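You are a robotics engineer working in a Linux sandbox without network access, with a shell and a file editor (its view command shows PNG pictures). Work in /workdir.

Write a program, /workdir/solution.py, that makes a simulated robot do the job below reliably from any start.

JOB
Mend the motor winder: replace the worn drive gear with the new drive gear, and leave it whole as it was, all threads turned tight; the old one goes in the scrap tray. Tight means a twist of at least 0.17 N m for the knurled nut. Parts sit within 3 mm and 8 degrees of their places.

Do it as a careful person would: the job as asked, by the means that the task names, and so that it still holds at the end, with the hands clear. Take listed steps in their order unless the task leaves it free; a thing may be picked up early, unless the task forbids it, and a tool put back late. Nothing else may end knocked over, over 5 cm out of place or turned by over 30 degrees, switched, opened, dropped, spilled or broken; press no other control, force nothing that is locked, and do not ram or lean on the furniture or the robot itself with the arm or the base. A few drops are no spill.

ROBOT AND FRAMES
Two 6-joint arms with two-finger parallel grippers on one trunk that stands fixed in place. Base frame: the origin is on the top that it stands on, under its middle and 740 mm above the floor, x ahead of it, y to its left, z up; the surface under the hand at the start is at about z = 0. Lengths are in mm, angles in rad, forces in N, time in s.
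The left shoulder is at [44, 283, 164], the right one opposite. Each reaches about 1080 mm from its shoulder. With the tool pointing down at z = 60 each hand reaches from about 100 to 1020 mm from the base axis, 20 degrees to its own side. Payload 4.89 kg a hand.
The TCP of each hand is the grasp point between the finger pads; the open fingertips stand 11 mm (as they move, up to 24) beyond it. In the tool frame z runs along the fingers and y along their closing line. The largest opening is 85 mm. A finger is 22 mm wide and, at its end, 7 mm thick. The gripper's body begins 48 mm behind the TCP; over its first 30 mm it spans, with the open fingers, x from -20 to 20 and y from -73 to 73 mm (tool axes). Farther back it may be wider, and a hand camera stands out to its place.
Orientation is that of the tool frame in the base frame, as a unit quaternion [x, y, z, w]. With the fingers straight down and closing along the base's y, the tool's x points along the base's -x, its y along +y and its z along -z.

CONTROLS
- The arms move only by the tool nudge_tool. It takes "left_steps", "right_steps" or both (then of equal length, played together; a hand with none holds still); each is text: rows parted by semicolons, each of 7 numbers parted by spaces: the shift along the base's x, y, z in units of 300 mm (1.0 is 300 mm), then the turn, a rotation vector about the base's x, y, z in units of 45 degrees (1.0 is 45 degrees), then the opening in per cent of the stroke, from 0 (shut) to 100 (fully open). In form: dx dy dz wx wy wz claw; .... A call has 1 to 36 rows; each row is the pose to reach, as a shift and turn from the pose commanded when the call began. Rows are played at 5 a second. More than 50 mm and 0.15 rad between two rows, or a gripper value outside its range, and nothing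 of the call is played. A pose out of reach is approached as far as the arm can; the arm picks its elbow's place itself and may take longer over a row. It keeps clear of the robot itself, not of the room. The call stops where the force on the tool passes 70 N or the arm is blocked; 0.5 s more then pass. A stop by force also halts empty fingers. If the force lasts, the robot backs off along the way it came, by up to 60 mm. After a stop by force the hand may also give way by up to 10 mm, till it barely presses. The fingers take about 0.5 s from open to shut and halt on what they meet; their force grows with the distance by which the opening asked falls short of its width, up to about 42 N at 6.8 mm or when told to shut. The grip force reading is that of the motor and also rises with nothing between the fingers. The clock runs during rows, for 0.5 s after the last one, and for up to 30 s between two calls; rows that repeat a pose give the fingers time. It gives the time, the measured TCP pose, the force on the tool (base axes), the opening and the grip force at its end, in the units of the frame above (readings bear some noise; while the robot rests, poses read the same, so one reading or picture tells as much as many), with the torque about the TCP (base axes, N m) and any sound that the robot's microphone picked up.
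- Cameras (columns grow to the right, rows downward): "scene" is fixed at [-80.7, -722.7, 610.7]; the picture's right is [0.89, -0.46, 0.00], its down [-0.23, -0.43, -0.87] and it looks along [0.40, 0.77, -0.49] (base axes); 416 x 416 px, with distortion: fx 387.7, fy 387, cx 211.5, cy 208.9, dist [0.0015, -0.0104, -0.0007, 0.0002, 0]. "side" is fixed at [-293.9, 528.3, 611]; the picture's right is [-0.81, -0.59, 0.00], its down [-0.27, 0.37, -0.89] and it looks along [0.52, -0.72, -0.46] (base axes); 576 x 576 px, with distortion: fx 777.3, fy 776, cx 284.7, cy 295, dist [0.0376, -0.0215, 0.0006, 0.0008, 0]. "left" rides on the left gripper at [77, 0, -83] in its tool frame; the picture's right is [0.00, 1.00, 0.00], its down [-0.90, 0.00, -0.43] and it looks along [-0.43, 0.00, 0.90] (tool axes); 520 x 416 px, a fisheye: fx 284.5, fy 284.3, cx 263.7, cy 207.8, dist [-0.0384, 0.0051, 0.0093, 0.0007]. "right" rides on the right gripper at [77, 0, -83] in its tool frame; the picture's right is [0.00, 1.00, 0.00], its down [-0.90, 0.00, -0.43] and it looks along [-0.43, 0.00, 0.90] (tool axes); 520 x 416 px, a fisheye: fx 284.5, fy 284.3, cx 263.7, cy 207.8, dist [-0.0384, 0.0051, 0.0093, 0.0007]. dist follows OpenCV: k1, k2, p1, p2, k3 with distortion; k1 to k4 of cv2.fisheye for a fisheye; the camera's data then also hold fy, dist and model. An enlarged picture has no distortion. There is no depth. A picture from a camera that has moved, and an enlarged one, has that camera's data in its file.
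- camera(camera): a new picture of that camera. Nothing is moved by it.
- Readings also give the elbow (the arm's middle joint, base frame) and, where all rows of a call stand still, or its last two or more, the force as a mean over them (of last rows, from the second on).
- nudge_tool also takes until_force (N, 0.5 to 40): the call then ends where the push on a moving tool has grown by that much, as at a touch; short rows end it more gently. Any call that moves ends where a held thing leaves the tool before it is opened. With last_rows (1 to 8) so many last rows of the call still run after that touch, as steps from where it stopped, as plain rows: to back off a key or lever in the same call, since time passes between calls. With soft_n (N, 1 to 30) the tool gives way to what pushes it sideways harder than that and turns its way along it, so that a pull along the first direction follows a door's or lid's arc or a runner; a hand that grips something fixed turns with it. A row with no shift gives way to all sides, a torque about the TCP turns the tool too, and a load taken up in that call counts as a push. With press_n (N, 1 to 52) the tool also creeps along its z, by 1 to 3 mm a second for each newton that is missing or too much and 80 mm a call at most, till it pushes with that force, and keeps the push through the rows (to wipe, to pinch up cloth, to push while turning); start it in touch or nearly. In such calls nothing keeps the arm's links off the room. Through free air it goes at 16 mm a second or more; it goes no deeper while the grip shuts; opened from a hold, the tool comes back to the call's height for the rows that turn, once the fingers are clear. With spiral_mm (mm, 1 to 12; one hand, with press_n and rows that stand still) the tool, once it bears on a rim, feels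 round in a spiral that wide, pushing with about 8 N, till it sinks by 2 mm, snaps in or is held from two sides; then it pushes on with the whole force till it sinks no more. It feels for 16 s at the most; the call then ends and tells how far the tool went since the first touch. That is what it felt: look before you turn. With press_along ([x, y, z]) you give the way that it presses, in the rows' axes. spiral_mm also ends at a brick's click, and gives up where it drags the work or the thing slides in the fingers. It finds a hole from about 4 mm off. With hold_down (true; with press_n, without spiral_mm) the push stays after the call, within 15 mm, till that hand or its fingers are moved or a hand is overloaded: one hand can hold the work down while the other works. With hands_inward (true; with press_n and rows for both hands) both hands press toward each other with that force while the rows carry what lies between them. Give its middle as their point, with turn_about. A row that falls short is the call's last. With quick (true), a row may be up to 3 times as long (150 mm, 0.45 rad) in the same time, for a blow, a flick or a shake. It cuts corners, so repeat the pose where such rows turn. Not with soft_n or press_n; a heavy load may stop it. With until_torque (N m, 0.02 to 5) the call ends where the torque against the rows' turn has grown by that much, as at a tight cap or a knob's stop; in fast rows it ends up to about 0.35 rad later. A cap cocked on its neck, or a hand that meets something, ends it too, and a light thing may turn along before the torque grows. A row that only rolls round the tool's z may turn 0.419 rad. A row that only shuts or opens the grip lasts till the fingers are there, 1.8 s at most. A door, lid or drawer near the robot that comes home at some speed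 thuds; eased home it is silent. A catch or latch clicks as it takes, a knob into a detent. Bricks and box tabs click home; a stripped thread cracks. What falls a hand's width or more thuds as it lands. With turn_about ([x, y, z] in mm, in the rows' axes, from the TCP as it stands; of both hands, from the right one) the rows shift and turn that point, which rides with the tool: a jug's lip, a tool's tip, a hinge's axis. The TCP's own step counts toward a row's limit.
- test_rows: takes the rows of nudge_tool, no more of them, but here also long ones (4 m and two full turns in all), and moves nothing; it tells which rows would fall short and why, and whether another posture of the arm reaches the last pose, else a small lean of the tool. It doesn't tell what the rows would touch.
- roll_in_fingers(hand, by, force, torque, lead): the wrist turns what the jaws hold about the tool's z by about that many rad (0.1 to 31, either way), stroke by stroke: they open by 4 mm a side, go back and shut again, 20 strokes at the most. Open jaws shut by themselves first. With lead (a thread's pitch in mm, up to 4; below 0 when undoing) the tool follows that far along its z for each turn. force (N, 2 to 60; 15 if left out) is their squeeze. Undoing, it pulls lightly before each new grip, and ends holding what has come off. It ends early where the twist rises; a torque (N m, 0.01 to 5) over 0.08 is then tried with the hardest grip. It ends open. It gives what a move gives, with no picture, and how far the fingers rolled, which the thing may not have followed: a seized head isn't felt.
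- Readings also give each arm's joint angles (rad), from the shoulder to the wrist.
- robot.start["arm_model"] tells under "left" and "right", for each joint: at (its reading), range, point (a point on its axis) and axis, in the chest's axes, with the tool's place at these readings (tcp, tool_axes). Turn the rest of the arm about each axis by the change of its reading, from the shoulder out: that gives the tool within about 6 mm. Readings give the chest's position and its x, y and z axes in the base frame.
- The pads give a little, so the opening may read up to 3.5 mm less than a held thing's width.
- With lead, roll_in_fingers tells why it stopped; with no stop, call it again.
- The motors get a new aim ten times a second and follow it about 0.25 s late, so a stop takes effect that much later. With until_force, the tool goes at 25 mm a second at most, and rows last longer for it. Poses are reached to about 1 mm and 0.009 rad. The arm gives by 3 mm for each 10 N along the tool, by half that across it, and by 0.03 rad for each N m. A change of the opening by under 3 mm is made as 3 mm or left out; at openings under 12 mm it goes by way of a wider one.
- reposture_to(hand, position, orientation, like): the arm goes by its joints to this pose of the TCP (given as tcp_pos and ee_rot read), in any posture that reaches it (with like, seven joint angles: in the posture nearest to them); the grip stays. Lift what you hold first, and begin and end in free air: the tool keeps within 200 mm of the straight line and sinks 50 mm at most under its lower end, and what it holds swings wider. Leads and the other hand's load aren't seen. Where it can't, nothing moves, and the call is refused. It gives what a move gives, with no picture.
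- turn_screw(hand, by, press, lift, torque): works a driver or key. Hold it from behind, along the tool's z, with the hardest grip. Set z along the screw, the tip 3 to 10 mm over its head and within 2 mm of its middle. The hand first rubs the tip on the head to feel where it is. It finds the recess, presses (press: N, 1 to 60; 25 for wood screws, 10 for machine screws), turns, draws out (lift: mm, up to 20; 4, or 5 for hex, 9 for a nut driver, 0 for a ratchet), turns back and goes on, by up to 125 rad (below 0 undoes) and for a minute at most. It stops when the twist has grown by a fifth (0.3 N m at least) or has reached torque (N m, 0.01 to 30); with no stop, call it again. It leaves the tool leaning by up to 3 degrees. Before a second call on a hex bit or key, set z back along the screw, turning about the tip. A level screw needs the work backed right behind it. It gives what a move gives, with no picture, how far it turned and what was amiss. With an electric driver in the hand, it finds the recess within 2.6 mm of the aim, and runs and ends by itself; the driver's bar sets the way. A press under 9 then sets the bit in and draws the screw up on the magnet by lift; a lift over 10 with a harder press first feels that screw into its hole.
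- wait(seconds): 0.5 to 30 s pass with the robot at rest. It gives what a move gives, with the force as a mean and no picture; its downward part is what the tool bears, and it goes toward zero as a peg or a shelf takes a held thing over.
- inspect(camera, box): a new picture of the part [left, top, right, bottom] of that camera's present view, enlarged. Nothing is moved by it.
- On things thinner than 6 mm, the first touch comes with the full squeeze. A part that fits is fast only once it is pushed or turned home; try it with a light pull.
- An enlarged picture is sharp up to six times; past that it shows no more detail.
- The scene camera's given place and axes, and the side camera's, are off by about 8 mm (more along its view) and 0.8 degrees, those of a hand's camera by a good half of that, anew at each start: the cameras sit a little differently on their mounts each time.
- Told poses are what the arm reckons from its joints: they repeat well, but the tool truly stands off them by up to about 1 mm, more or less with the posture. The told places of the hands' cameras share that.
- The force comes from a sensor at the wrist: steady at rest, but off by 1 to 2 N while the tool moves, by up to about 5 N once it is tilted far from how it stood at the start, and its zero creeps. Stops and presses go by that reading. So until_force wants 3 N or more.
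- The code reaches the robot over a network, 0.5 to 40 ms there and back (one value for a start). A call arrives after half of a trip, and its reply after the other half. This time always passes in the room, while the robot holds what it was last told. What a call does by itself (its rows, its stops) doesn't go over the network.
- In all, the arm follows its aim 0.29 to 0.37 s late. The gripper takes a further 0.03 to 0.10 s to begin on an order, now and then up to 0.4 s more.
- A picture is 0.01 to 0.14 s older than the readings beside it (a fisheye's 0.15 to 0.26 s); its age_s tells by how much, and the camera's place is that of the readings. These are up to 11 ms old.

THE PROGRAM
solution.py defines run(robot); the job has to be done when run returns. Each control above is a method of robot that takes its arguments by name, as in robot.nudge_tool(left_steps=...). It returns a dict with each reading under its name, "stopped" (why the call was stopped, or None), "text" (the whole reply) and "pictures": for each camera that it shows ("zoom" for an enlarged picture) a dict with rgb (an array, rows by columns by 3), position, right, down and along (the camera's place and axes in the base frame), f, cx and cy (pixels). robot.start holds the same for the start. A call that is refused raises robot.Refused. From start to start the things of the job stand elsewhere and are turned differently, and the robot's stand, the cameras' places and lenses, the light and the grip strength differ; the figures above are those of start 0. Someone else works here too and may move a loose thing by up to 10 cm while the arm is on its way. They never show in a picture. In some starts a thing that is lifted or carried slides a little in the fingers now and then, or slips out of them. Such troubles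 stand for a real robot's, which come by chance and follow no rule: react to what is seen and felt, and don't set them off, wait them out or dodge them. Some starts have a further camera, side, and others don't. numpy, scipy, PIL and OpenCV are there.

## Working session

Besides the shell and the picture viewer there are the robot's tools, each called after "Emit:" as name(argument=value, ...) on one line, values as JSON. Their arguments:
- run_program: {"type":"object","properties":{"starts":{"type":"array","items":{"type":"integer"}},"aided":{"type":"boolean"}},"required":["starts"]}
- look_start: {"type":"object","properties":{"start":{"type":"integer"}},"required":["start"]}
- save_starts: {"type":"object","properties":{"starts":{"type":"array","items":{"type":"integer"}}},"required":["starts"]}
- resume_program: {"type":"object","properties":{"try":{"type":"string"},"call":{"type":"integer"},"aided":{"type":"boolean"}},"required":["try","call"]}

Start 0 reads:
time: 0.0
left_tcp_pos: [510.3, 234.1, 393.4]
left_ee_rot: [-0.002, 1.0, 0.0, 0.001]
left_force: [0.0, 0.0, 0.0]
left_torque: [0.0, 0.0, 0.0]
left_opening: 85.3
left_finger_force: 0.1
left_joint angles: [0.113, -0.051, 0.0, 1.501, 1.452, 1.571, 0.117]
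left_elbow: [37.9, 414.9, 589.0]
right_tcp_pos: [482.4, -285.6, 345.4]
right_ee_rot: [0.0, 1.0, 0.0, 0.0]
right_force: [0.0, 0.0, 0.0]
right_torque: [0.0, 0.0, 0.0]
right_opening: 85.3
right_finger_force: 0.1
right_joint angles: [0.0, -0.164, 0.0, 1.724, 1.56, 1.571, 0.0]
right_elbow: [-10.1, -413.2, 583.2]
chest position: [0.1, 0.0, 164.0]
chest axes: [[1.0, 0.0, 0.0], [0.0, 1.0, 0.0], [0.0, 0.0, 1.0]]
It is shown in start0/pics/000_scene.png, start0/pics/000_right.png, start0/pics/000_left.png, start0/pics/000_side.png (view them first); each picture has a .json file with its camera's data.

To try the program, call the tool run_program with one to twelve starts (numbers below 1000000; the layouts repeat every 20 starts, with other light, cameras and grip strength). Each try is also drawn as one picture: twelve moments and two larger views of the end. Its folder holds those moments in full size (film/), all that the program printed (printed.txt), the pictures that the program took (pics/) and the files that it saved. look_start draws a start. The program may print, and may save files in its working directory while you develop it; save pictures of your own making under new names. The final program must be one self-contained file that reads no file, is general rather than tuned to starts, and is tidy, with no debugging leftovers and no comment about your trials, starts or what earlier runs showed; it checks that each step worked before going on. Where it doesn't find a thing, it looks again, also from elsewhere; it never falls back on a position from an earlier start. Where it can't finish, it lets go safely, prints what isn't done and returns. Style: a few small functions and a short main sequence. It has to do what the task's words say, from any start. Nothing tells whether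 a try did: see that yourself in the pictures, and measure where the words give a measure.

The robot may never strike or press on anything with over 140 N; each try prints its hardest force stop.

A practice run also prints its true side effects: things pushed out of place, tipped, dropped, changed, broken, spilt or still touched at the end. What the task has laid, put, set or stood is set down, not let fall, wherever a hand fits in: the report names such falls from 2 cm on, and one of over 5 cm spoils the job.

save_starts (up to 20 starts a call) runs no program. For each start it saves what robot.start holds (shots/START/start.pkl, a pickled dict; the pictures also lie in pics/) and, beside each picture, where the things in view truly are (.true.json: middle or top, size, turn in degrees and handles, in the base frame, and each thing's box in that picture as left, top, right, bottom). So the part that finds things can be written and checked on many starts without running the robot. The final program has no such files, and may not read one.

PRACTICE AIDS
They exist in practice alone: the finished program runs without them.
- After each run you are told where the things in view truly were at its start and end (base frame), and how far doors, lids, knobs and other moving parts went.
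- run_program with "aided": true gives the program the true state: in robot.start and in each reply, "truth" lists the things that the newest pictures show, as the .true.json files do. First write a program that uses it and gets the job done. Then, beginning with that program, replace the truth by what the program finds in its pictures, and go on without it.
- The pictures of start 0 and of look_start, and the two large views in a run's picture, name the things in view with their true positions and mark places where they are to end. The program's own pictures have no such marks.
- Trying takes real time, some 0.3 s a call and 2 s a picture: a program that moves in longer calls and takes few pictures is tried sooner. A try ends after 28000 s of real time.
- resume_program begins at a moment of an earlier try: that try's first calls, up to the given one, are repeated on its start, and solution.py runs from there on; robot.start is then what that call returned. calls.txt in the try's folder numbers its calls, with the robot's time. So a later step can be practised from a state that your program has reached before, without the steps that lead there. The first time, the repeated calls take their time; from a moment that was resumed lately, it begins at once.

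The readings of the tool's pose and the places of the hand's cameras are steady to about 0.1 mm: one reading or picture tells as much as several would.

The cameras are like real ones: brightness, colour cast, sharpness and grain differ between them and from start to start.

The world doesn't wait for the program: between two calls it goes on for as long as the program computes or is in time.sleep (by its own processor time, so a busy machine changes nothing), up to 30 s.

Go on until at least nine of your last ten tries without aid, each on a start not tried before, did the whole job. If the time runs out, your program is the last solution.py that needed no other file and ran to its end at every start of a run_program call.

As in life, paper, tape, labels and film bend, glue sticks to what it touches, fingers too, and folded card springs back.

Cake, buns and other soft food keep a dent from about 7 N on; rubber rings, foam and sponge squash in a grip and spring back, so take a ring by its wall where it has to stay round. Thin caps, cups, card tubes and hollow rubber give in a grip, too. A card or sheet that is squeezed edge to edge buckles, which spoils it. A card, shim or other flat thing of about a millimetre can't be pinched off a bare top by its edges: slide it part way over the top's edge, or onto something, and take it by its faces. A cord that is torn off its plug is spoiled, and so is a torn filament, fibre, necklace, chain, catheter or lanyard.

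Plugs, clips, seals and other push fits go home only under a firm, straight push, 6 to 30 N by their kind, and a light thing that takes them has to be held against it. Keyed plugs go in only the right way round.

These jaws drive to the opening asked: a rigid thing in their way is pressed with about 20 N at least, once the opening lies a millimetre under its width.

```bash
cd /workdir; ls -laR . | head -50; cat start0/pics/*.json
```

```text
.:
total 16
drwxr-xr-x  4 agent agent 4096 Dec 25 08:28 .
drwxr-xr-x 22 root  root  4096 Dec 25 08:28 ..
drwxr-xr-x  2 agent agent 4096 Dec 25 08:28 pics
drwxr-xr-x  3 agent agent 4096 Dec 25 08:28 start0

./pics:
total 8
drwxr-xr-x 2 agent agent 4096 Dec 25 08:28 .
drwxr-xr-x 4 agent agent 4096 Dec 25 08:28 ..

./start0:
total 12
drwxr-xr-x 3 agent agent 4096 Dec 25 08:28 .
drwxr-xr-x 4 agent agent 4096 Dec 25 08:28 ..
drwxr-xr-x 2 agent agent 4096 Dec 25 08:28 pics

./start0/pics:
total 1396
drwxr-xr-x 2 agent agent   4096 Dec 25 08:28 .
drwxr-xr-x 3 agent agent   4096 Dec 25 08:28 ..
-rw-r--r-- 1 agent agent    267 Jan  1  1970 000_left.json
-rw-r--r-- 1 agent agent 283646 Jan  1  1970 000_left.png
-rw-r--r-- 1 agent agent    269 Jan  1  1970 000_right.json
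-rw-r--r-- 1 agent agent 336144 Jan  1  1970 000_right.png
-rw-r--r-- 1 agent agent    275 Jan  1  1970 000_scene.json
-rw-r--r-- 1 agent agent 272531 Jan  1  1970 000_scene.png
-rw-r--r-- 1 agent agent    275 Jan  1  1970 000_side.json
-rw-r--r-- 1 agent agent 500720 Jan  1  1970 000_side.png
{"position": [433.4, 233.1, 475.6], "right": [-0.003, 1.0, 0.0001], "down": [0.9011, 0.0027, 0.4336], "along": [0.4336, 0.0013, -0.9011], "f": 284.5, "cx": 263.7, "cy": 207.8, "fy": 284.3, "dist": [-0.0384, 0.0051, 0.0093, 0.0007], "model": "fisheye", "age_s": 0.214}{"position": [406.1, -285.5, 428.0], "right": [0.0006, 1.0, 0.0008], "down": [0.9018, -0.0009, 0.4321], "along": [0.4321, 0.0004, -0.9018], "f": 284.5, "cx": 263.7, "cy": 207.8, "fy": 284.3, "dist": [-0.0384, 0.0051, 0.0093, 0.0007], "model": "fisheye", "age_s": 0.212}{"position": [-80.7, -722.7, 610.7], "right": [0.8858, -0.4641, 0.0], "down": [-0.2271, -0.4335, -0.8721], "along": [0.4047, 0.7725, -0.4894], "f": 387.7, "cx": 211.5, "cy": 208.9, "fy": 387.0, "dist": [0.0015, -0.0104, -0.0007, 0.0002, 0], "model": "radial", "age_s": 0.027}{"position": [-293.9, 528.3, 611.0], "right": [-0.8092, -0.5876, 0.0], "down": [-0.2715, 0.3739, -0.8868], "along": [0.5211, -0.7176, -0.4621], "f": 777.3, "cx": 284.7, "cy": 295.0, "fy": 776.0, "dist": [0.0376, -0.0215, 0.0006, 0.0008, 0], "model": "radial", "age_s": 0.028}
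```

View /workdir/start0/pics/000_scene.png

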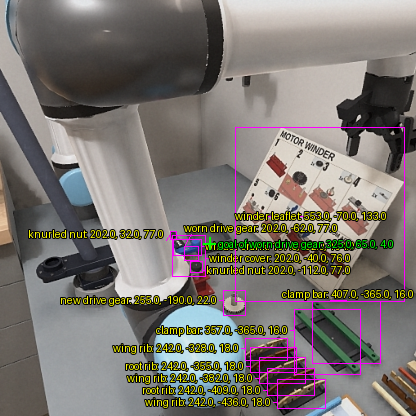

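View /workdir/start0/pics/000_right.png

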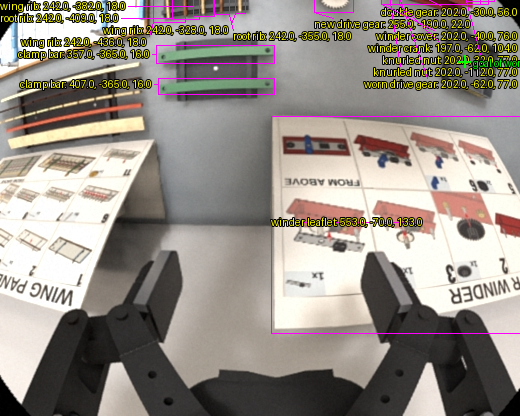

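View /workdir/start0/pics/000_left.png

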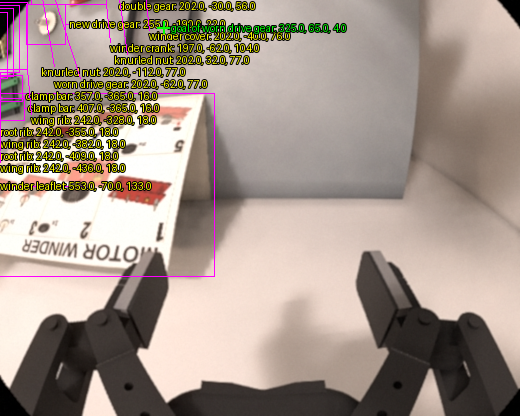

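View /workdir/start0/pics/000_side.png

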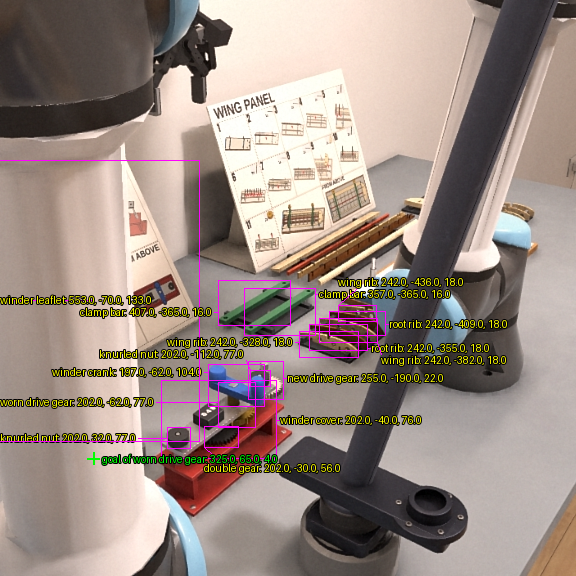

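Emit:
save_starts(starts=[0,1,2,3,4,5,6,7,8,9,10,11,12,13,14,15,16,17,18,19])

```text
shots/0: start.pkl, pics/000_scene.true.json, pics/000_right.true.json, pics/000_left.true.json, pics/000_side.true.json
shots/1: start.pkl, pics/000_scene.true.json, pics/000_right.true.json, pics/000_left.true.json, pics/000_side.true.json
shots/2: start.pkl, pics/000_scene.true.json, pics/000_right.true.json, pics/000_left.true.json, pics/000_side.true.json
shots/3: start.pkl, pics/000_scene.true.json, pics/000_right.true.json, pics/000_left.true.json, pics/000_side.true.json
shots/4: start.pkl, pics/000_scene.true.json, pics/000_right.true.json, pics/000_left.true.json, pics/000_side.true.json
shots/5: start.pkl, pics/000_scene.true.json, pics/000_right.true.json, pics/000_left.true.json, pics/000_side.true.json
shots/6: start.pkl, pics/000_scene.true.json, pics/000_right.true.json, pics/000_left.true.json, pics/000_side.true.json
shots/7: start.pkl, pics/000_scene.true.json, pics/000_right.true.json, pics/000_left.true.json, pics/000_side.true.json
shots/8: start.pkl, pics/000_scene.true.json, pics/000_right.true.json, pics/000_left.true.json, pics/000_side.true.json
shots/9: start.pkl, pics/000_scene.true.json, pics/000_right.true.json, pics/000_left.true.json, pics/000_side.true.json
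shots/10: start.pkl, pics/000_scene.true.json, pics/000_right.true.json, pics/000_left.true.json, pics/000_side.true.json
shots/11: start.pkl, pics/000_scene.true.json, pics/000_right.true.json, pics/000_left.true.json, pics/000_side.true.json
shots/12: start.pkl, pics/000_scene.true.json, pics/000_right.true.json, pics/000_left.true.json, pics/000_side.true.json
shots/13: start.pkl, pics/000_scene.true.json, pics/000_right.true.json, pics/000_left.true.json, pics/000_side.true.json
shots/14: start.pkl, pics/000_scene.true.json, pics/000_right.true.json, pics/000_left.true.json, pics/000_side.true.json
shots/15: start.pkl, pics/000_scene.true.json, pics/000_right.true.json, pics/000_left.true.json, pics/000_side.true.json
shots/16: start.pkl, pics/000_scene.true.json, pics/000_right.true.json, pics/000_left.true.json, pics/000_side.true.json
shots/17: start.pkl, pics/000_scene.true.json, pics/000_right.true.json, pics/000_left.true.json, pics/000_side.true.json
shots/18: start.pkl, pics/000_scene.true.json, pics/000_right.true.json, pics/000_left.true.json, pics/000_side.true.json
shots/19: start.pkl, pics/000_scene.true.json, pics/000_right.true.json, pics/000_left.true.json, pics/000_side.true.json
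```

```bash
cd /workdir; ls -R shots/0 shots/1; python3 -c "
import pickle,json
d=pickle.load(open('shots/0/start.pkl','rb'))
for k,v in d.items():
    if k=='pictures':
        for c,p in v.items(): print(c,{a:(b.shape if hasattr(b,'shape') else b) for a,b in p.items()})
    else: print(k,repr(v))
"; cat shots/0/pics/000_side.true.json; nproc; free -g; python3 -V; pip list 2>/dev/null
```

```text
shots/0:
pics
start.pkl

shots/0/pics:
000_left.json
000_left.png
000_left.true.json
000_right.json
000_right.png
000_right.true.json
000_scene.json
000_scene.png
000_scene.true.json
000_side.json
000_side.png
000_side.true.json

shots/1:
pics
start.pkl

shots/1/pics:
000_left.json
000_left.png
000_left.true.json
000_right.json
000_right.png
000_right.true.json
000_scene.json
000_scene.png
000_scene.true.json
000_side.json
000_side.png
000_side.true.json
stopped None
text 'time: 0.0\nleft_tcp_pos: [510.3, 234.1, 393.4]\nleft_ee_rot: [-0.002, 1.0, 0.0, 0.001]\nleft_force: [0.0, 0.0, 0.0]\nleft_torque: [0.0, 0.0, 0.0]\nleft_opening: 85.3\nleft_finger_force: 0.1\nleft_joint angles: [0.113, -0.051, 0.0, 1.501, 1.452, 1.571, 0.117]\nleft_elbow: [37.9, 414.9, 589.0]\nright_tcp_pos: [482.4, -285.6, 345.4]\nright_ee_rot: [0.0, 1.0, 0.0, 0.0]\nright_force: [0.0, 0.0, 0.0]\nright_torque: [0.0, 0.0, 0.0]\nright_opening: 85.3\nright_finger_force: 0.1\nright_joint angles: [0.0, -0.164, 0.0, 1.724, 1.56, 1.571, 0.0]\nright_elbow: [-10.1, -413.2, 583.2]\nchest position: [0.1, 0.0, 164.0]\nchest axes: [[1.0, 0.0, 0.0], [0.0, 1.0, 0.0], [0.0, 0.0, 1.0]]'
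time 0.0
left_tcp_pos [510.3, 234.1, 393.4]
left_ee_rot [-0.002, 1.0, 0.0, 0.001]
left_force [0.0, 0.0, 0.0]
left_torque [0.0, 0.0, 0.0]
left_opening 85.3
left_finger_force 0.1
left_joint angles [0.113, -0.051, 0.0, 1.501, 1.452, 1.571, 0.117]
left_elbow [37.9, 414.9, 589.0]
right_tcp_pos [482.4, -285.6, 345.4]
right_ee_rot [0.0, 1.0, 0.0, 0.0]
right_force [0.0, 0.0, 0.0]
right_torque [0.0, 0.0, 0.0]
right_opening 85.3
right_finger_force 0.1
right_joint angles [0.0, -0.164, 0.0, 1.724, 1.56, 1.571, 0.0]
right_elbow [-10.1, -413.2, 583.2]
chest position [0.1, 0.0, 164.0]
chest axes [[1.0, 0.0, 0.0], [0.0, 1.0, 0.0], [0.0, 0.0, 1.0]]
scene {'position': (3,), 'right': (3,), 'down': (3,), 'along': (3,), 'f': 387.7, 'cx': 211.5, 'cy': 208.9, 'fy': 387.0, 'dist': (5,), 'model': 'radial', 'age_s': 0.027, 'rgb': (416, 416, 3)}
right {'position': (3,), 'right': (3,), 'down': (3,), 'along': (3,), 'f': 284.5, 'cx': 263.7, 'cy': 207.8, 'fy': 284.3, 'dist': (4,), 'model': 'fisheye', 'age_s': 0.212, 'rgb': (416, 520, 3)}
left {'position': (3,), 'right': (3,), 'down': (3,), 'along': (3,), 'f': 284.5, 'cx': 263.7, 'cy': 207.8, 'fy': 284.3, 'dist': (4,), 'model': 'fisheye', 'age_s': 0.214, 'rgb': (416, 520, 3)}
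side {'position': (3,), 'right': (3,), 'down': (3,), 'along': (3,), 'f': 777.3, 'cx': 284.7, 'cy': 295.0, 'fy': 776.0, 'dist': (5,), 'model': 'radial', 'age_s': 0.028, 'rgb': (576, 576, 3)}
arm_model {'left': {'at': [0.11292, -0.04992, 0.0, 1.50081, 1.45229, 1.57062, 0.11624], 'range': [[-2.96706, 2.96706], [-1.65806, 1.95477], [0.0, 0.0], [0.03491, 2.86234], [-1.15192, 4.76475], [-2.96706, 2.96706], [-3.05433, 3.05433]], 'point': [[60.0, 420.0, 0.0], [44.5, 282.9, 0.0], [44.5, 282.9, 0.0], [38.1, 415.4, 424.5], [424.8, 371.6, 471.4], [410.5, 245.4, 471.4], [510.0, 234.1, 371.6]], 'axis': [[0.0, 0.0, -1.0], [0.1126, 0.9936, 0.0], [0.0, 0.0, 0.0], [0.1126, 0.9936, 0.0], [-0.1126, -0.9936, 0.0], [0.9936, -0.1126, 0.0015], [-0.0015, 0.0003, 1.0]], 'slides': [False, False, False, False, False, False, False], 'tcp': [510.2, 234.1, 229.5], 'tool_axes': [[-1.0, -0.0035, -0.0015], [-0.0035, 1.0, -0.0003], [0.0015, -0.0003, -1.0]]}, 'right': {'at': [0.0007, -0.16424, 0.0, 1.72439, 1.55998, 1.57027, 0.0007], 'range': [[-2.96706, 2.96706], [-1.65806, 1.95477], [0.0, 0.0], [0.03491, 2.86234], [-1.15192, 4.76475], [-2.96706, 2.96706], [-3.05433, 3.05433]], 'point': [[60.0, -420.0, 0.0], [59.9, -282.0, 0.0], [59.9, -282.0, 0.0], [-9.5, -413.1, 419.3], [382.5, -412.8, 423.5], [382.4, -285.8, 423.5], [482.4, -285.6, 323.5]], 'axis': [[0.0, 0.0, 1.0], [-0.0007, 1.0, 0.0], [0.0, 0.0, 0.0], [-0.0007, 1.0, 0.0], [0.0007, -1.0, 0.0], [-1.0, -0.0007, 0.0001], [-0.0001, 0.0004, -1.0]], 'slides': [False, False, False, False, False, False, False], 'tcp': [482.4, -285.6, 181.5], 'tool_axes': [[-1.0, 0.0, 0.0001], [0.0, 1.0, 0.0004], [-0.0001, 0.0004, -1.0]]}}
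{"time_s": 0.0, "things": [{"name": "double gear", "centre": [202.0, -30.0, 56.0], "size": [51.0, 51.0, 17.0], "yaw": -90.0, "tilt": 0, "foot_top_z": [47.0, 64.0], "box": [204, 426, 238, 447]}, {"name": "new drive gear", "centre": [255.0, -190.0, 22.0], "size": [51.0, 51.0, 43.0], "yaw": -25.0, "tilt": 0, "foot_top_z": [0.0, 43.0], "box": [248, 361, 283, 399]}, {"name": "winder cover", "centre": [202.0, -40.0, 76.0], "size": [164.0, 34.0, 19.0], "yaw": -90.0, "tilt": 0, "foot_top_z": [66.0, 85.0], "box": [161, 380, 276, 458]}, {"name": "winder crank", "centre": [197.0, -62.0, 104.0], "size": [79.0, 22.0, 32.0], "yaw": 180.0, "tilt": 0, "foot_top_z": [88.0, 120.0], "box": [208, 364, 264, 406]}, {"name": "knurled nut", "centre": [202.0, 32.0, 77.0], "size": [25.0, 25.0, 13.0], "yaw": -90.0, "tilt": 0, "foot_top_z": [71.0, 84.0], "box": [167, 427, 190, 448]}, {"name": "knurled nut", "centre": [202.0, -112.0, 77.0], "size": [25.0, 25.0, 13.0], "yaw": -90.0, "tilt": 0, "foot_top_z": [71.0, 84.0], "box": [250, 370, 270, 386]}, {"name": "worn drive gear", "centre": [202.0, -62.0, 77.0], "size": [51.0, 51.0, 43.0], "yaw": -90.0, "tilt": 0, "foot_top_z": [55.0, 98.0], "box": [218, 382, 255, 427]}, {"name": "scrap tray", "top": [325.0, 65.0, 4.0], "size": [100.0, 90.0], "yaw": 82.0}, {"name": "winder leaflet", "centre": [553.0, -70.0, 133.0], "size": [420.0, 193.0, 265.0], "yaw": -90.0, "tilt": 0, "foot_top_z": [0.0, 265.0], "box": [-11, 160, 199, 441]}, {"name": "clamp bar", "centre": [407.0, -365.0, 16.0], "size": [14.0, 172.0, 8.0], "yaw": 0.0, "tilt": 0, "foot_top_z": [12.0, 20.0], "box": [218, 280, 290, 325]}, {"name": "clamp bar", "centre": [357.0, -365.0, 16.0], "size": [14.0, 172.0, 8.0], "yaw": 0.0, "tilt": 0, "foot_top_z": [12.0, 20.0], "box": [244, 288, 315, 335]}, {"name":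 "wing rib", "centre": [242.0, -328.0, 18.0], "size": [3.0, 102.0, 19.0], "yaw": -90.0, "tilt": 0, "foot_top_z": [8.0, 27.0], "box": [299, 331, 358, 357]}, {"name": "root rib", "centre": [242.0, -355.0, 18.0], "size": [3.0, 102.0, 19.0], "yaw": -90.0, "tilt": 0, "foot_top_z": [8.0, 27.0], "box": [309, 324, 367, 350]}, {"name": "wing rib", "centre": [242.0, -382.0, 18.0], "size": [3.0, 102.0, 19.0], "yaw": -90.0, "tilt": 0, "foot_top_z": [8.0, 27.0], "box": [319, 318, 377, 342]}, {"name": "root rib", "centre": [242.0, -409.0, 18.0], "size": [3.0, 102.0, 19.0], "yaw": -90.0, "tilt": 0, "foot_top_z": [8.0, 27.0], "box": [329, 311, 385, 335]}, {"name": "wing rib", "centre": [242.0, -436.0, 18.0], "size": [3.0, 102.0, 19.0], "yaw": -90.0, "tilt": 0, "foot_top_z": [8.0, 27.0], "box": [338, 305, 376, 321]}]}2
               total        used        free      shared  buff/cache   available
Mem:               3           0           3           0           0           3
Swap:              0           0           0
Python 3.13.15
```

```bash
cd /workdir; cat > tab.py <<'E'
import pickle,json,glob
for s in range(20):
    d=pickle.load(open(f'shots/{s}/start.pkl','rb'))
    th={}
    for f in glob.glob(f'shots/{s}/pics/*.true.json'):
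        for t in json.load(open(f))['things']:
            th[(t['name'],tuple(t.get('centre',t.get('top'))))]=t
    print('==',s,[c for c in ('scene','side','left','right') if c in d],d['left_tcp_pos'],d['right_tcp_pos'],d['chest position'],d['scene']['position'], d['scene']['rgb'].shape, d['left']['rgb'].shape,d['left']['f'])
    others=set()
    for (n,c),t in sorted(th.items()):
        if any(k in n for k in('gear','winder','knurled','scrap')): print('   ',n,c,t['size'],t['yaw'],t.get('foot_top_z'),{k:v for k,v in t.items() if k not in('name','centre','top','size','yaw','foot_top_z','box','tilt')})
        else: others.add(n)
    print('   others',others)
E
python3 tab.py; python3 -c "import cv2,scipy,numpy;print(cv2.__version__,scipy.__version__,numpy.__version__)"; python3 -c "import matplotlib"; python3 -c "import torch"; python3 -c "import sklearn"
```

```text
4.12.0 1.16.1 2.3.5Traceback (most recent call last):
  File "/workdir/tab.py", line 8, in <module>
    print('==',s,[c for c in ('scene','side','left','right') if c in d],d['left_tcp_pos'],d['right_tcp_pos'],d['chest position'],d['scene']['position'], d['scene']['rgb'].shape, d['left']['rgb'].shape,d['left']['f'])
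                                                                                                                                 ~^^^^^^^^^
KeyError: 'scene'
Traceback (most recent call last):
  File "<string>", line 1, in <module>
    import matplotlib
ModuleNotFoundError: No module named 'matplotlib'
Traceback (most recent call last):
  File "<string>", line 1, in <module>
    import torch
ModuleNotFoundError: No module named 'torch'
Traceback (most recent call last):
  File "<string>", line 1, in <module>
    import sklearn
ModuleNotFoundError: No module named 'sklearn'
```

```bash
cd /workdir; sed -i "s/,d\['scene'\]\['position'\], d\['scene'\]\['rgb'\].shape, d\['left'\]\['rgb'\].shape,d\['left'\]\['f'\])/,list(d.keys())[-6:])/" tab.py; python3 tab.py
```

```text
== 0 [] [510.3, 234.1, 393.4] [482.4, -285.6, 345.4] [0.1, 0.0, 164.0] ['right_joint angles', 'right_elbow', 'chest position', 'chest axes', 'pictures', 'arm_model']
    double gear (202.0, -30.0, 56.0) [51.0, 51.0, 17.0] -90.0 [47.0, 64.0] {}
    knurled nut (202.0, -112.0, 77.0) [25.0, 25.0, 13.0] -90.0 [71.0, 84.0] {}
    knurled nut (202.0, 32.0, 77.0) [25.0, 25.0, 13.0] -90.0 [71.0, 84.0] {}
    new drive gear (255.0, -190.0, 22.0) [51.0, 51.0, 43.0] -25.0 [0.0, 43.0] {}
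    scrap tray (325.0, 65.0, 4.0) [100.0, 90.0] 82.0 None {}
    winder cover (202.0, -40.0, 76.0) [164.0, 34.0, 19.0] -90.0 [66.0, 85.0] {}
    winder crank (197.0, -62.0, 104.0) [79.0, 22.0, 32.0] 180.0 [88.0, 120.0] {}
    winder leaflet (553.0, -70.0, 133.0) [420.0, 193.0, 265.0] -90.0 [0.0, 265.0] {}
    worn drive gear (202.0, -62.0, 77.0) [51.0, 51.0, 43.0] -90.0 [55.0, 98.0] {}
   others {'wing rib', 'root rib', 'clamp bar'}
== 1 [] [527.5, 190.7, 332.3] [450.4, -151.3, 402.0] [-0.2, -0.1, 164.1] ['right_joint angles', 'right_elbow', 'chest position', 'chest axes', 'pictures', 'arm_model']
    double gear (202.0, -30.0, 56.0) [51.0, 51.0, 17.0] -90.0 [47.0, 64.0] {}
    knurled nut (202.0, -112.0, 77.0) [25.0, 25.0, 13.0] -90.0 [71.0, 84.0] {}
    knurled nut (202.0, 32.0, 77.0) [25.0, 25.0, 13.0] -90.0 [71.0, 84.0] {}
    new drive gear (231.0, -249.0, 22.0) [51.0, 51.0, 43.0] 123.0 [0.0, 43.0] {}
    scrap tray (125.0, 157.0, 4.0) [100.0, 90.0] -69.0 None {}
    winder cover (202.0, -40.0, 76.0) [164.0, 34.0, 19.0] -90.0 [66.0, 85.0] {}
    winder crank (197.0, -62.0, 104.0) [79.0, 22.0, 32.0] 180.0 [88.0, 120.0] {}
    winder leaflet (465.0, 26.0, 133.0) [420.0, 193.0, 265.0] -94.0 [0.0, 265.0] {}
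    worn drive gear (202.0, -62.0, 77.0) [51.0, 51.0, 43.0] -90.0 [55.0, 98.0] {}
   others {'clamp bar'}
== 2 [] [450.5, 506.7, 343.3] [387.5, 28.2, 366.5] [0.0, 0.1, 164.0] ['right_joint angles', 'right_elbow', 'chest position', 'chest axes', 'pictures', 'arm_model']
    double gear (252.0, 70.0, 56.0) [51.0, 51.0, 17.0] -90.0 [47.0, 64.0] {}
    knurled nut (252.0, -12.0, 77.0) [25.0, 25.0, 13.0] -90.0 [71.0, 84.0] {}
    knurled nut (252.0, 132.0, 77.0) [25.0, 25.0, 13.0] -90.0 [71.0, 84.0] {}
    new drive gear (240.0, -112.0, 22.0) [51.0, 51.0, 43.0] 83.0 [0.0, 43.0] {}
    scrap tray (192.0, 254.0, 4.0) [100.0, 90.0] -75.0 None {}
    winder cover (252.0, 60.0, 76.0) [164.0, 34.0, 19.0] -90.0 [66.0, 85.0] {}
    winder crank (247.0, 38.0, 104.0) [79.0, 22.0, 32.0] 180.0 [88.0, 120.0] {}
    winder leaflet (528.0, 97.0, 133.0) [420.0, 193.0, 265.0] -83.0 [0.0, 265.0] {}
    worn drive gear (252.0, 38.0, 77.0) [51.0, 51.0, 43.0] -90.0 [55.0, 98.0] {}
   others {'wing rib'}
== 3 [] [499.0, 256.5, 358.7] [465.0, -91.5, 360.1] [-0.1, 0.2, 163.9] ['right_joint angles', 'right_elbow', 'chest position', 'chest axes', 'pictures', 'arm_model']
    double gear (252.0, 20.0, 56.0) [51.0, 51.0, 17.0] -90.0 [47.0, 64.0] {}
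    knurled nut (252.0, -62.0, 77.0) [25.0, 25.0, 13.0] -90.0 [71.0, 84.0] {}
    knurled nut (252.0, 82.0, 77.0) [25.0, 25.0, 13.0] -90.0 [71.0, 84.0] {}
    new drive gear (216.0, -168.0, 22.0) [51.0, 51.0, 43.0] -17.0 [0.0, 43.0] {}
    scrap tray (369.0, 87.0, 4.0) [100.0, 90.0] 143.0 None {}
    scrap tray (369.0, 87.0, 15.0) [110.0, 100.0, 30.0] 143.0 [0.0, 30.0] {}
    winder cover (252.0, 10.0, 76.0) [164.0, 34.0, 19.0] -90.0 [66.0, 85.0] {}
    winder crank (247.0, -12.0, 104.0) [79.0, 22.0, 32.0] 180.0 [88.0, 120.0] {}
    winder leaflet (584.0, 12.0, 133.0) [420.0, 193.0, 265.0] -93.0 [0.0, 265.0] {}
    worn drive gear (252.0, -12.0, 77.0) [51.0, 51.0, 43.0] -90.0 [55.0, 98.0] {}
   others {'wing rib', 'root rib', 'clamp bar'}
== 4 [] [443.5, 416.7, 381.9] [561.3, -1.7, 321.6] [0.1, 0.1, 163.8] ['right_joint angles', 'right_elbow', 'chest position', 'chest axes', 'pictures', 'arm_model']
    double gear (252.0, 70.0, 56.0) [51.0, 51.0, 17.0] -90.0 [47.0, 64.0] {}
    knurled nut (252.0, -12.0, 77.0) [25.0, 25.0, 13.0] -90.0 [71.0, 84.0] {}
    knurled nut (252.0, 132.0, 77.0) [25.0, 25.0, 13.0] -90.0 [71.0, 84.0] {}
    new drive gear (362.0, 8.0, 22.0) [51.0, 51.0, 43.0] 39.0 [0.0, 43.0] {}
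    scrap tray (290.0, 279.0, 4.0) [100.0, 90.0] -155.0 None {}
    scrap tray (290.0, 279.0, 15.0) [110.0, 100.0, 30.0] -155.0 [0.0, 30.0] {}
    winder cover (252.0, 60.0, 76.0) [164.0, 34.0, 19.0] -90.0 [66.0, 85.0] {}
    winder crank (247.0, 38.0, 104.0) [79.0, 22.0, 32.0] 180.0 [88.0, 120.0] {}
    winder leaflet (581.0, 66.0, 133.0) [420.0, 193.0, 265.0] -87.0 [0.0, 265.0] {}
    worn drive gear (252.0, 38.0, 77.0) [51.0, 51.0, 43.0] -90.0 [55.0, 98.0] {}
   others {'winding hook', 'clamp bar'}
== 5 [] [533.5, 174.8, 302.6] [512.9, -227.2, 330.0] [0.0, -0.1, 164.1] ['right_elbow', 'chest position', 'chest axes', 'head pan, tilt', 'pictures', 'arm_model']
    double gear (202.0, -30.0, 56.0) [51.0, 51.0, 17.0] -90.0 [47.0, 64.0] {}
    knurled nut (202.0, -112.0, 77.0) [25.0, 25.0, 13.0] -90.0 [71.0, 84.0] {}
    knurled nut (202.0, 32.0, 77.0) [25.0, 25.0, 13.0] -90.0 [71.0, 84.0] {}
    new drive gear (361.0, -200.0, 22.0) [51.0, 51.0, 43.0] 74.0 [0.0, 43.0] {}
    scrap tray (130.0, 104.0, 4.0) [100.0, 90.0] -117.0 None {}
    winder cover (202.0, -40.0, 76.0) [164.0, 34.0, 19.0] -90.0 [66.0, 85.0] {}
    winder crank (197.0, -62.0, 104.0) [79.0, 22.0, 32.0] 180.0 [88.0, 120.0] {}
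    winder leaflet (493.0, 65.0, 133.0) [420.0, 193.0, 265.0] -94.0 [0.0, 265.0] {}
    worn drive gear (202.0, -62.0, 77.0) [51.0, 51.0, 43.0] -90.0 [55.0, 98.0] {}
   others {'wing rib', 'root rib', 'clamp bar'}
== 6 [] [491.3, 271.2, 379.9] [525.6, -194.9, 323.0] [-0.0, -0.0, 164.0] ['right_joint angles', 'right_elbow', 'chest position', 'chest axes', 'pictures', 'arm_model']
    double gear (202.0, -30.0, 56.0) [51.0, 51.0, 17.0] -90.0 [47.0, 64.0] {}
    knurled nut (202.0, -112.0, 77.0) [25.0, 25.0, 13.0] -90.0 [71.0, 84.0] {}
    knurled nut (202.0, 32.0, 77.0) [25.0, 25.0, 13.0] -90.0 [71.0, 84.0] {}
    new drive gear (299.0, 51.0, 22.0) [51.0, 51.0, 43.0] -146.0 [0.0, 43.0] {}
    scrap tray (165.0, 161.0, 4.0) [100.0, 90.0] -68.0 None {}
    winder cover (202.0, -40.0, 76.0) [164.0, 34.0, 19.0] -90.0 [66.0, 85.0] {}
    winder crank (197.0, -62.0, 104.0) [79.0, 22.0, 32.0] 180.0 [88.0, 120.0] {}
    winder leaflet (488.0, 52.0, 133.0) [420.0, 193.0, 265.0] -88.0 [0.0, 265.0] {}
    worn drive gear (202.0, -62.0, 77.0) [51.0, 51.0, 43.0] -90.0 [55.0, 98.0] {}
   others {'wing rib', 'clamp bar'}
== 7 [] [577.7, 275.9, 350.0] [496.6, -262.0, 366.0] [0.1, 0.2, 164.0] ['right_elbow', 'chest position', 'chest axes', 'head pan, tilt', 'pictures', 'arm_model']
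    double gear (202.0, -30.0, 56.0) [51.0, 51.0, 17.0] -90.0 [47.0, 64.0] {}
    knurled nut (202.0, -112.0, 77.0) [25.0, 25.0, 13.0] -90.0 [71.0, 84.0] {}
    knurled nut (202.0, 32.0, 77.0) [25.0, 25.0, 13.0] -90.0 [71.0, 84.0] {}
    new drive gear (266.0, -208.0, 22.0) [51.0, 51.0, 43.0] -35.0 [0.0, 43.0] {}
    scrap tray (251.0, 133.0, 4.0) [100.0, 90.0] -106.0 None {}
    winder cover (202.0, -40.0, 76.0) [164.0, 34.0, 19.0] -90.0 [66.0, 85.0] {}
    winder crank (197.0, -62.0, 104.0) [79.0, 22.0, 32.0] 180.0 [88.0, 120.0] {}
    winder leaflet (427.0, 55.0, 133.0) [420.0, 193.0, 265.0] -90.0 [0.0, 265.0] {}
    worn drive gear (202.0, -62.0, 77.0) [51.0, 51.0, 43.0] -90.0 [55.0, 98.0] {}
   others {'wing rib', 'root rib', 'clamp bar'}
== 8 [] [526.8, 191.4, 329.2] [512.4, -227.8, 354.9] [-0.0, 0.1, 164.1] ['right_joint angles', 'right_elbow', 'chest position', 'chest axes', 'pictures', 'arm_model']
    double gear (202.0, -30.0, 56.0) [51.0, 51.0, 17.0] -90.0 [47.0, 64.0] {}
    knurled nut (202.0, -112.0, 77.0) [25.0, 25.0, 13.0] -90.0 [71.0, 84.0] {}
    knurled nut (202.0, 32.0, 77.0) [25.0, 25.0, 13.0] -90.0 [71.0, 84.0] {}
    new drive gear (176.0, -184.0, 22.0) [51.0, 51.0, 43.0] 102.0 [0.0, 43.0] {}
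    scrap tray (251.0, 173.0, 4.0) [100.0, 90.0] -129.0 None {}
    scrap tray (251.0, 173.0, 15.0) [110.0, 100.0, 30.0] -129.0 [0.0, 30.0] {}
    winder cover (202.0, -40.0, 76.0) [164.0, 34.0, 19.0] -90.0 [66.0, 85.0] {}
    winder crank (197.0, -62.0, 104.0) [79.0, 22.0, 32.0] 180.0 [88.0, 120.0] {}
    winder leaflet (507.0, 53.0, 133.0) [420.0, 193.0, 265.0] -88.0 [0.0, 265.0] {}
    worn drive gear (202.0, -62.0, 77.0) [51.0, 51.0, 43.0] -90.0 [55.0, 98.0] {}
   others {'wing rib', 'clamp bar'}
== 9 [] [506.6, 240.8, 342.4] [509.2, -235.7, 320.0] [0.0, 0.0, 164.1] ['right_joint angles', 'right_elbow', 'chest position', 'chest axes', 'pictures', 'arm_model']
    double gear (202.0, -30.0, 56.0) [51.0, 51.0, 17.0] -90.0 [47.0, 64.0] {}
    knurled nut (202.0, -112.0, 77.0) [25.0, 25.0, 13.0] -90.0 [71.0, 84.0] {}
    knurled nut (202.0, 32.0, 77.0) [25.0, 25.0, 13.0] -90.0 [71.0, 84.0] {}
    new drive gear (346.0, 59.0, 22.0) [51.0, 51.0, 43.0] -152.0 [0.0, 43.0] {}
    scrap tray (210.0, 157.0, 4.0) [100.0, 90.0] -38.0 None {}
    winder cover (202.0, -40.0, 76.0) [164.0, 34.0, 19.0] -90.0 [66.0, 85.0] {}
    winder crank (197.0, -62.0, 104.0) [79.0, 22.0, 32.0] 180.0 [88.0, 120.0] {}
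    winder leaflet (527.0, 38.0, 133.0) [420.0, 193.0, 265.0] -87.0 [0.0, 265.0] {}
    worn drive gear (202.0, -62.0, 77.0) [51.0, 51.0, 43.0] -90.0 [55.0, 98.0] {}
   others {'wing rib', 'root rib', 'clamp bar'}
== 10 [] [467.3, 462.3, 364.4] [559.6, -38.3, 320.4] [-0.0, 0.1, 164.1] ['right_joint angles', 'right_elbow', 'chest position', 'chest axes', 'pictures', 'arm_model']
    double gear (252.0, 70.0, 56.0) [51.0, 51.0, 17.0] -90.0 [47.0, 64.0] {}
    knurled nut (252.0, -12.0, 77.0) [25.0, 25.0, 13.0] -90.0 [71.0, 84.0] {}
    knurled nut (252.0, 132.0, 77.0) [25.0, 25.0, 13.0] -90.0 [71.0, 84.0] {}
    new drive gear (221.0, -132.0, 22.0) [51.0, 51.0, 43.0] -168.0 [0.0, 43.0] {}
    scrap tray (297.0, 234.0, 4.0) [100.0, 90.0] 145.0 None {}
    winder cover (252.0, 60.0, 76.0) [164.0, 34.0, 19.0] -90.0 [66.0, 85.0] {}
    winder crank (247.0, 38.0, 104.0) [79.0, 22.0, 32.0] 180.0 [88.0, 120.0] {}
    winder leaflet (510.0, 98.0, 133.0) [420.0, 193.0, 265.0] -96.0 [0.0, 265.0] {}
    worn drive gear (252.0, 38.0, 77.0) [51.0, 51.0, 43.0] -90.0 [55.0, 98.0] {}
   others {'wing rib', 'clamp bar'}
== 11 [] [507.2, 239.4, 398.6] [530.2, -183.9, 372.0] [-0.0, -0.1, 164.2] ['right_joint angles', 'right_elbow', 'chest position', 'chest axes', 'pictures', 'arm_model']
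    double gear (202.0, -30.0, 56.0) [51.0, 51.0, 17.0] -90.0 [47.0, 64.0] {}
    knurled nut (202.0, -112.0, 77.0) [25.0, 25.0, 13.0] -90.0 [71.0, 84.0] {}
    knurled nut (202.0, 32.0, 77.0) [25.0, 25.0, 13.0] -90.0 [71.0, 84.0] {}
    new drive gear (110.0, -11.0, 22.0) [51.0, 51.0, 43.0] 138.0 [0.0, 43.0] {}
    scrap tray (124.0, 154.0, 4.0) [100.0, 90.0] -81.0 None {}
    winder cover (202.0, -40.0, 76.0) [164.0, 34.0, 19.0] -90.0 [66.0, 85.0] {}
    winder crank (197.0, -62.0, 104.0) [79.0, 22.0, 32.0] 180.0 [88.0, 120.0] {}
    winder leaflet (497.0, 81.0, 133.0) [420.0, 193.0, 265.0] -89.0 [0.0, 265.0] {}
    worn drive gear (202.0, -62.0, 77.0) [51.0, 51.0, 43.0] -90.0 [55.0, 98.0] {}
   others {'clamp bar'}
== 12 [] [526.9, 192.9, 311.6] [508.5, -237.3, 328.9] [-0.1, 0.0, 164.2] ['right_joint angles', 'right_elbow', 'chest position', 'chest axes', 'pictures', 'arm_model']
    double gear (202.0, -30.0, 56.0) [51.0, 51.0, 17.0] -90.0 [47.0, 64.0] {}
    knurled nut (202.0, -112.0, 77.0) [25.0, 25.0, 13.0] -90.0 [71.0, 84.0] {}
    knurled nut (202.0, 32.0, 77.0) [25.0, 25.0, 13.0] -90.0 [71.0, 84.0] {}
    new drive gear (79.0, -72.0, 22.0) [51.0, 51.0, 43.0] -157.0 [0.0, 43.0] {}
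    scrap tray (143.0, 125.0, 4.0) [100.0, 90.0] -68.0 None {}
    winder cover (202.0, -40.0, 76.0) [164.0, 34.0, 19.0] -90.0 [66.0, 85.0] {}
    winder crank (197.0, -62.0, 104.0) [79.0, 22.0, 32.0] 180.0 [88.0, 120.0] {}
    winder leaflet (468.0, -45.0, 133.0) [420.0, 193.0, 265.0] -95.0 [0.0, 265.0] {}
    worn drive gear (202.0, -62.0, 77.0) [51.0, 51.0, 43.0] -90.0 [55.0, 98.0] {}
   others {'wing rib', 'root rib', 'clamp bar'}
== 13 [] [555.5, 469.2, 330.7] [470.5, -63.4, 395.4] [-0.2, -0.0, 164.1] ['right_joint angles', 'right_elbow', 'chest position', 'chest axes', 'pictures', 'arm_model']
    double gear (252.0, 70.0, 56.0) [51.0, 51.0, 17.0] -90.0 [47.0, 64.0] {}
    knurled nut (252.0, -12.0, 77.0) [25.0, 25.0, 13.0] -90.0 [71.0, 84.0] {}
    knurled nut (252.0, 132.0, 77.0) [25.0, 25.0, 13.0] -90.0 [71.0, 84.0] {}
    new drive gear (355.0, 223.0, 22.0) [51.0, 51.0, 43.0] -169.0 [0.0, 43.0] {}
    scrap tray (154.0, 146.0, 4.0) [100.0, 90.0] -102.0 None {}
    winder cover (252.0, 60.0, 76.0) [164.0, 34.0, 19.0] -90.0 [66.0, 85.0] {}
    winder crank (247.0, 38.0, 104.0) [79.0, 22.0, 32.0] 180.0 [88.0, 120.0] {}
    winder leaflet (537.0, 68.0, 133.0) [420.0, 193.0, 265.0] -89.0 [0.0, 265.0] {}
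    worn drive gear (252.0, 38.0, 77.0) [51.0, 51.0, 43.0] -90.0 [55.0, 98.0] {}
   others {'clamp bar'}
== 14 [] [581.7, 307.0, 311.4] [525.0, -197.4, 397.6] [-0.1, -0.1, 164.0] ['right_elbow', 'chest position', 'chest axes', 'head pan, tilt', 'pictures', 'arm_model']
    double gear (202.0, -30.0, 56.0) [51.0, 51.0, 17.0] -90.0 [47.0, 64.0] {}
    knurled nut (202.0, -112.0, 77.0) [25.0, 25.0, 13.0] -90.0 [71.0, 84.0] {}
    knurled nut (202.0, 32.0, 77.0) [25.0, 25.0, 13.0] -90.0 [71.0, 84.0] {}
    new drive gear (302.0, 54.0, 22.0) [51.0, 51.0, 43.0] 56.0 [0.0, 43.0] {}
    scrap tray (254.0, 181.0, 4.0) [100.0, 90.0] -69.0 None {}
    winder cover (202.0, -40.0, 76.0) [164.0, 34.0, 19.0] -90.0 [66.0, 85.0] {}
    winder crank (197.0, -62.0, 104.0) [79.0, 22.0, 32.0] 180.0 [88.0, 120.0] {}
    winder leaflet (477.0, -29.0, 133.0) [420.0, 193.0, 265.0] -96.0 [0.0, 265.0] {}
    worn drive gear (202.0, -62.0, 77.0) [51.0, 51.0, 43.0] -90.0 [55.0, 98.0] {}
   others {'clamp bar'}
== 15 [] [498.4, 256.8, 402.5] [492.8, -268.3, 364.1] [0.0, -0.1, 164.1] ['right_joint angles', 'right_elbow', 'chest position', 'chest axes', 'pictures', 'arm_model']
    double gear (252.0, -30.0, 56.0) [51.0, 51.0, 17.0] -90.0 [47.0, 64.0] {}
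    knurled nut (252.0, -112.0, 77.0) [25.0, 25.0, 13.0] -90.0 [71.0, 84.0] {}
    knurled nut (252.0, 32.0, 77.0) [25.0, 25.0, 13.0] -90.0 [71.0, 84.0] {}
    new drive gear (334.0, -229.0, 22.0) [51.0, 51.0, 43.0] 173.0 [0.0, 43.0] {}
    scrap tray (290.0, 120.0, 4.0) [100.0, 90.0] -7.0 None {}
    winder cover (252.0, -40.0, 76.0) [164.0, 34.0, 19.0] -90.0 [66.0, 85.0] {}
    winder crank (247.0, -62.0, 104.0) [79.0, 22.0, 32.0] 180.0 [88.0, 120.0] {}
    winder leaflet (497.0, 19.0, 133.0) [420.0, 193.0, 265.0] -95.0 [0.0, 265.0] {}
    worn drive gear (252.0, -62.0, 77.0) [51.0, 51.0, 43.0] -90.0 [55.0, 98.0] {}
   others {'wing rib', 'root rib', 'clamp bar'}
== 16 [] [512.1, 229.1, 335.2] [524.2, -200.3, 387.4] [-0.0, -0.1, 163.9] ['right_joint angles', 'right_elbow', 'chest position', 'chest axes', 'pictures', 'arm_model']
    double gear (202.0, -30.0, 56.0) [51.0, 51.0, 17.0] -90.0 [47.0, 64.0] {}
    knurled nut (202.0, -112.0, 77.0) [25.0, 25.0, 13.0] -90.0 [71.0, 84.0] {}
    knurled nut (202.0, 32.0, 77.0) [25.0, 25.0, 13.0] -90.0 [71.0, 84.0] {}
    new drive gear (107.0, -25.0, 22.0) [51.0, 51.0, 43.0] 79.0 [0.0, 43.0] {}
    scrap tray (160.0, 123.0, 4.0) [100.0, 90.0] -93.0 None {}
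    winder cover (202.0, -40.0, 76.0) [164.0, 34.0, 19.0] -90.0 [66.0, 85.0] {}
    winder crank (197.0, -62.0, 104.0) [79.0, 22.0, 32.0] 180.0 [88.0, 120.0] {}
    winder leaflet (485.0, 13.0, 133.0) [420.0, 193.0, 265.0] -92.0 [0.0, 265.0] {}
    worn drive gear (202.0, -62.0, 77.0) [51.0, 51.0, 43.0] -90.0 [55.0, 98.0] {}
   others {'clamp bar'}
== 17 [] [506.6, 241.5, 358.6] [556.9, -207.0, 347.6] [-0.1, -0.1, 164.0] ['right_joint angles', 'right_elbow', 'chest position', 'chest axes', 'pictures', 'arm_model']
    double gear (202.0, -30.0, 56.0) [51.0, 51.0, 17.0] -90.0 [47.0, 64.0] {}
    knurled nut (202.0, -112.0, 77.0) [25.0, 25.0, 13.0] -90.0 [71.0, 84.0] {}
    knurled nut (202.0, 32.0, 77.0) [25.0, 25.0, 13.0] -90.0 [71.0, 84.0] {}
    new drive gear (118.0, -240.0, 22.0) [51.0, 51.0, 43.0] 73.0 [0.0, 43.0] {}
    scrap tray (167.0, 181.0, 4.0) [100.0, 90.0] -105.0 None {}
    winder cover (202.0, -40.0, 76.0) [164.0, 34.0, 19.0] -90.0 [66.0, 85.0] {}
    winder crank (197.0, -62.0, 104.0) [79.0, 22.0, 32.0] 180.0 [88.0, 120.0] {}
    winder leaflet (537.0, -99.0, 133.0) [420.0, 193.0, 265.0] -91.0 [0.0, 265.0] {}
    worn drive gear (202.0, -62.0, 77.0) [51.0, 51.0, 43.0] -90.0 [55.0, 98.0] {}
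   others {'clamp bar'}
== 18 [] [437.1, 498.8, 388.6] [384.4, 56.3, 393.9] [-0.0, 0.1, 164.1] ['right_joint angles', 'right_elbow', 'chest position', 'chest axes', 'pictures', 'arm_model']
    double gear (252.0, 120.0, 56.0) [51.0, 51.0, 17.0] -90.0 [47.0, 64.0] {}
    knurled nut (252.0, 38.0, 77.0) [25.0, 25.0, 13.0] -90.0 [71.0, 84.0] {}
    knurled nut (252.0, 182.0, 77.0) [25.0, 25.0, 13.0] -90.0 [71.0, 84.0] {}
    new drive gear (115.0, 149.0, 22.0) [51.0, 51.0, 43.0] -73.0 [0.0, 43.0] {}
    scrap tray (224.0, 267.0, 4.0) [100.0, 90.0] -85.0 None {}
    winder cover (252.0, 110.0, 76.0) [164.0, 34.0, 19.0] -90.0 [66.0, 85.0] {}
    winder crank (247.0, 88.0, 104.0) [79.0, 22.0, 32.0] 180.0 [88.0, 120.0] {}
    winder leaflet (499.0, 164.0, 133.0) [420.0, 193.0, 265.0] -80.0 [0.0, 265.0] {}
    worn drive gear (252.0, 88.0, 77.0) [51.0, 51.0, 43.0] -90.0 [55.0, 98.0] {}
   others set()
== 19 [] [523.4, 202.4, 350.6] [548.6, -262.6, 374.5] [0.2, -0.1, 164.1] ['right_joint angles', 'right_elbow', 'chest position', 'chest axes', 'pictures', 'arm_model']
    double gear (252.0, 20.0, 56.0) [51.0, 51.0, 17.0] -90.0 [47.0, 64.0] {}
    knurled nut (252.0, -62.0, 77.0) [25.0, 25.0, 13.0] -90.0 [71.0, 84.0] {}
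    knurled nut (252.0, 82.0, 77.0) [25.0, 25.0, 13.0] -90.0 [71.0, 84.0] {}
    new drive gear (233.0, 174.0, 22.0) [51.0, 51.0, 43.0] -91.0 [0.0, 43.0] {}
    scrap tray (355.0, -121.0, 4.0) [100.0, 90.0] -21.0 None {}
    scrap tray (355.0, -121.0, 15.0) [110.0, 100.0, 30.0] -21.0 [0.0, 30.0] {}
    winder cover (252.0, 10.0, 76.0) [164.0, 34.0, 19.0] -90.0 [66.0, 85.0] {}
    winder crank (247.0, -12.0, 104.0) [79.0, 22.0, 32.0] 180.0 [88.0, 120.0] {}
    winder leaflet (564.0, 76.0, 133.0) [420.0, 193.0, 265.0] -90.0 [0.0, 265.0] {}
    worn drive gear (252.0, -12.0, 77.0) [51.0, 51.0, 43.0] -90.0 [55.0, 98.0] {}
   others {'wing rib', 'root rib', 'clamp bar'}
```

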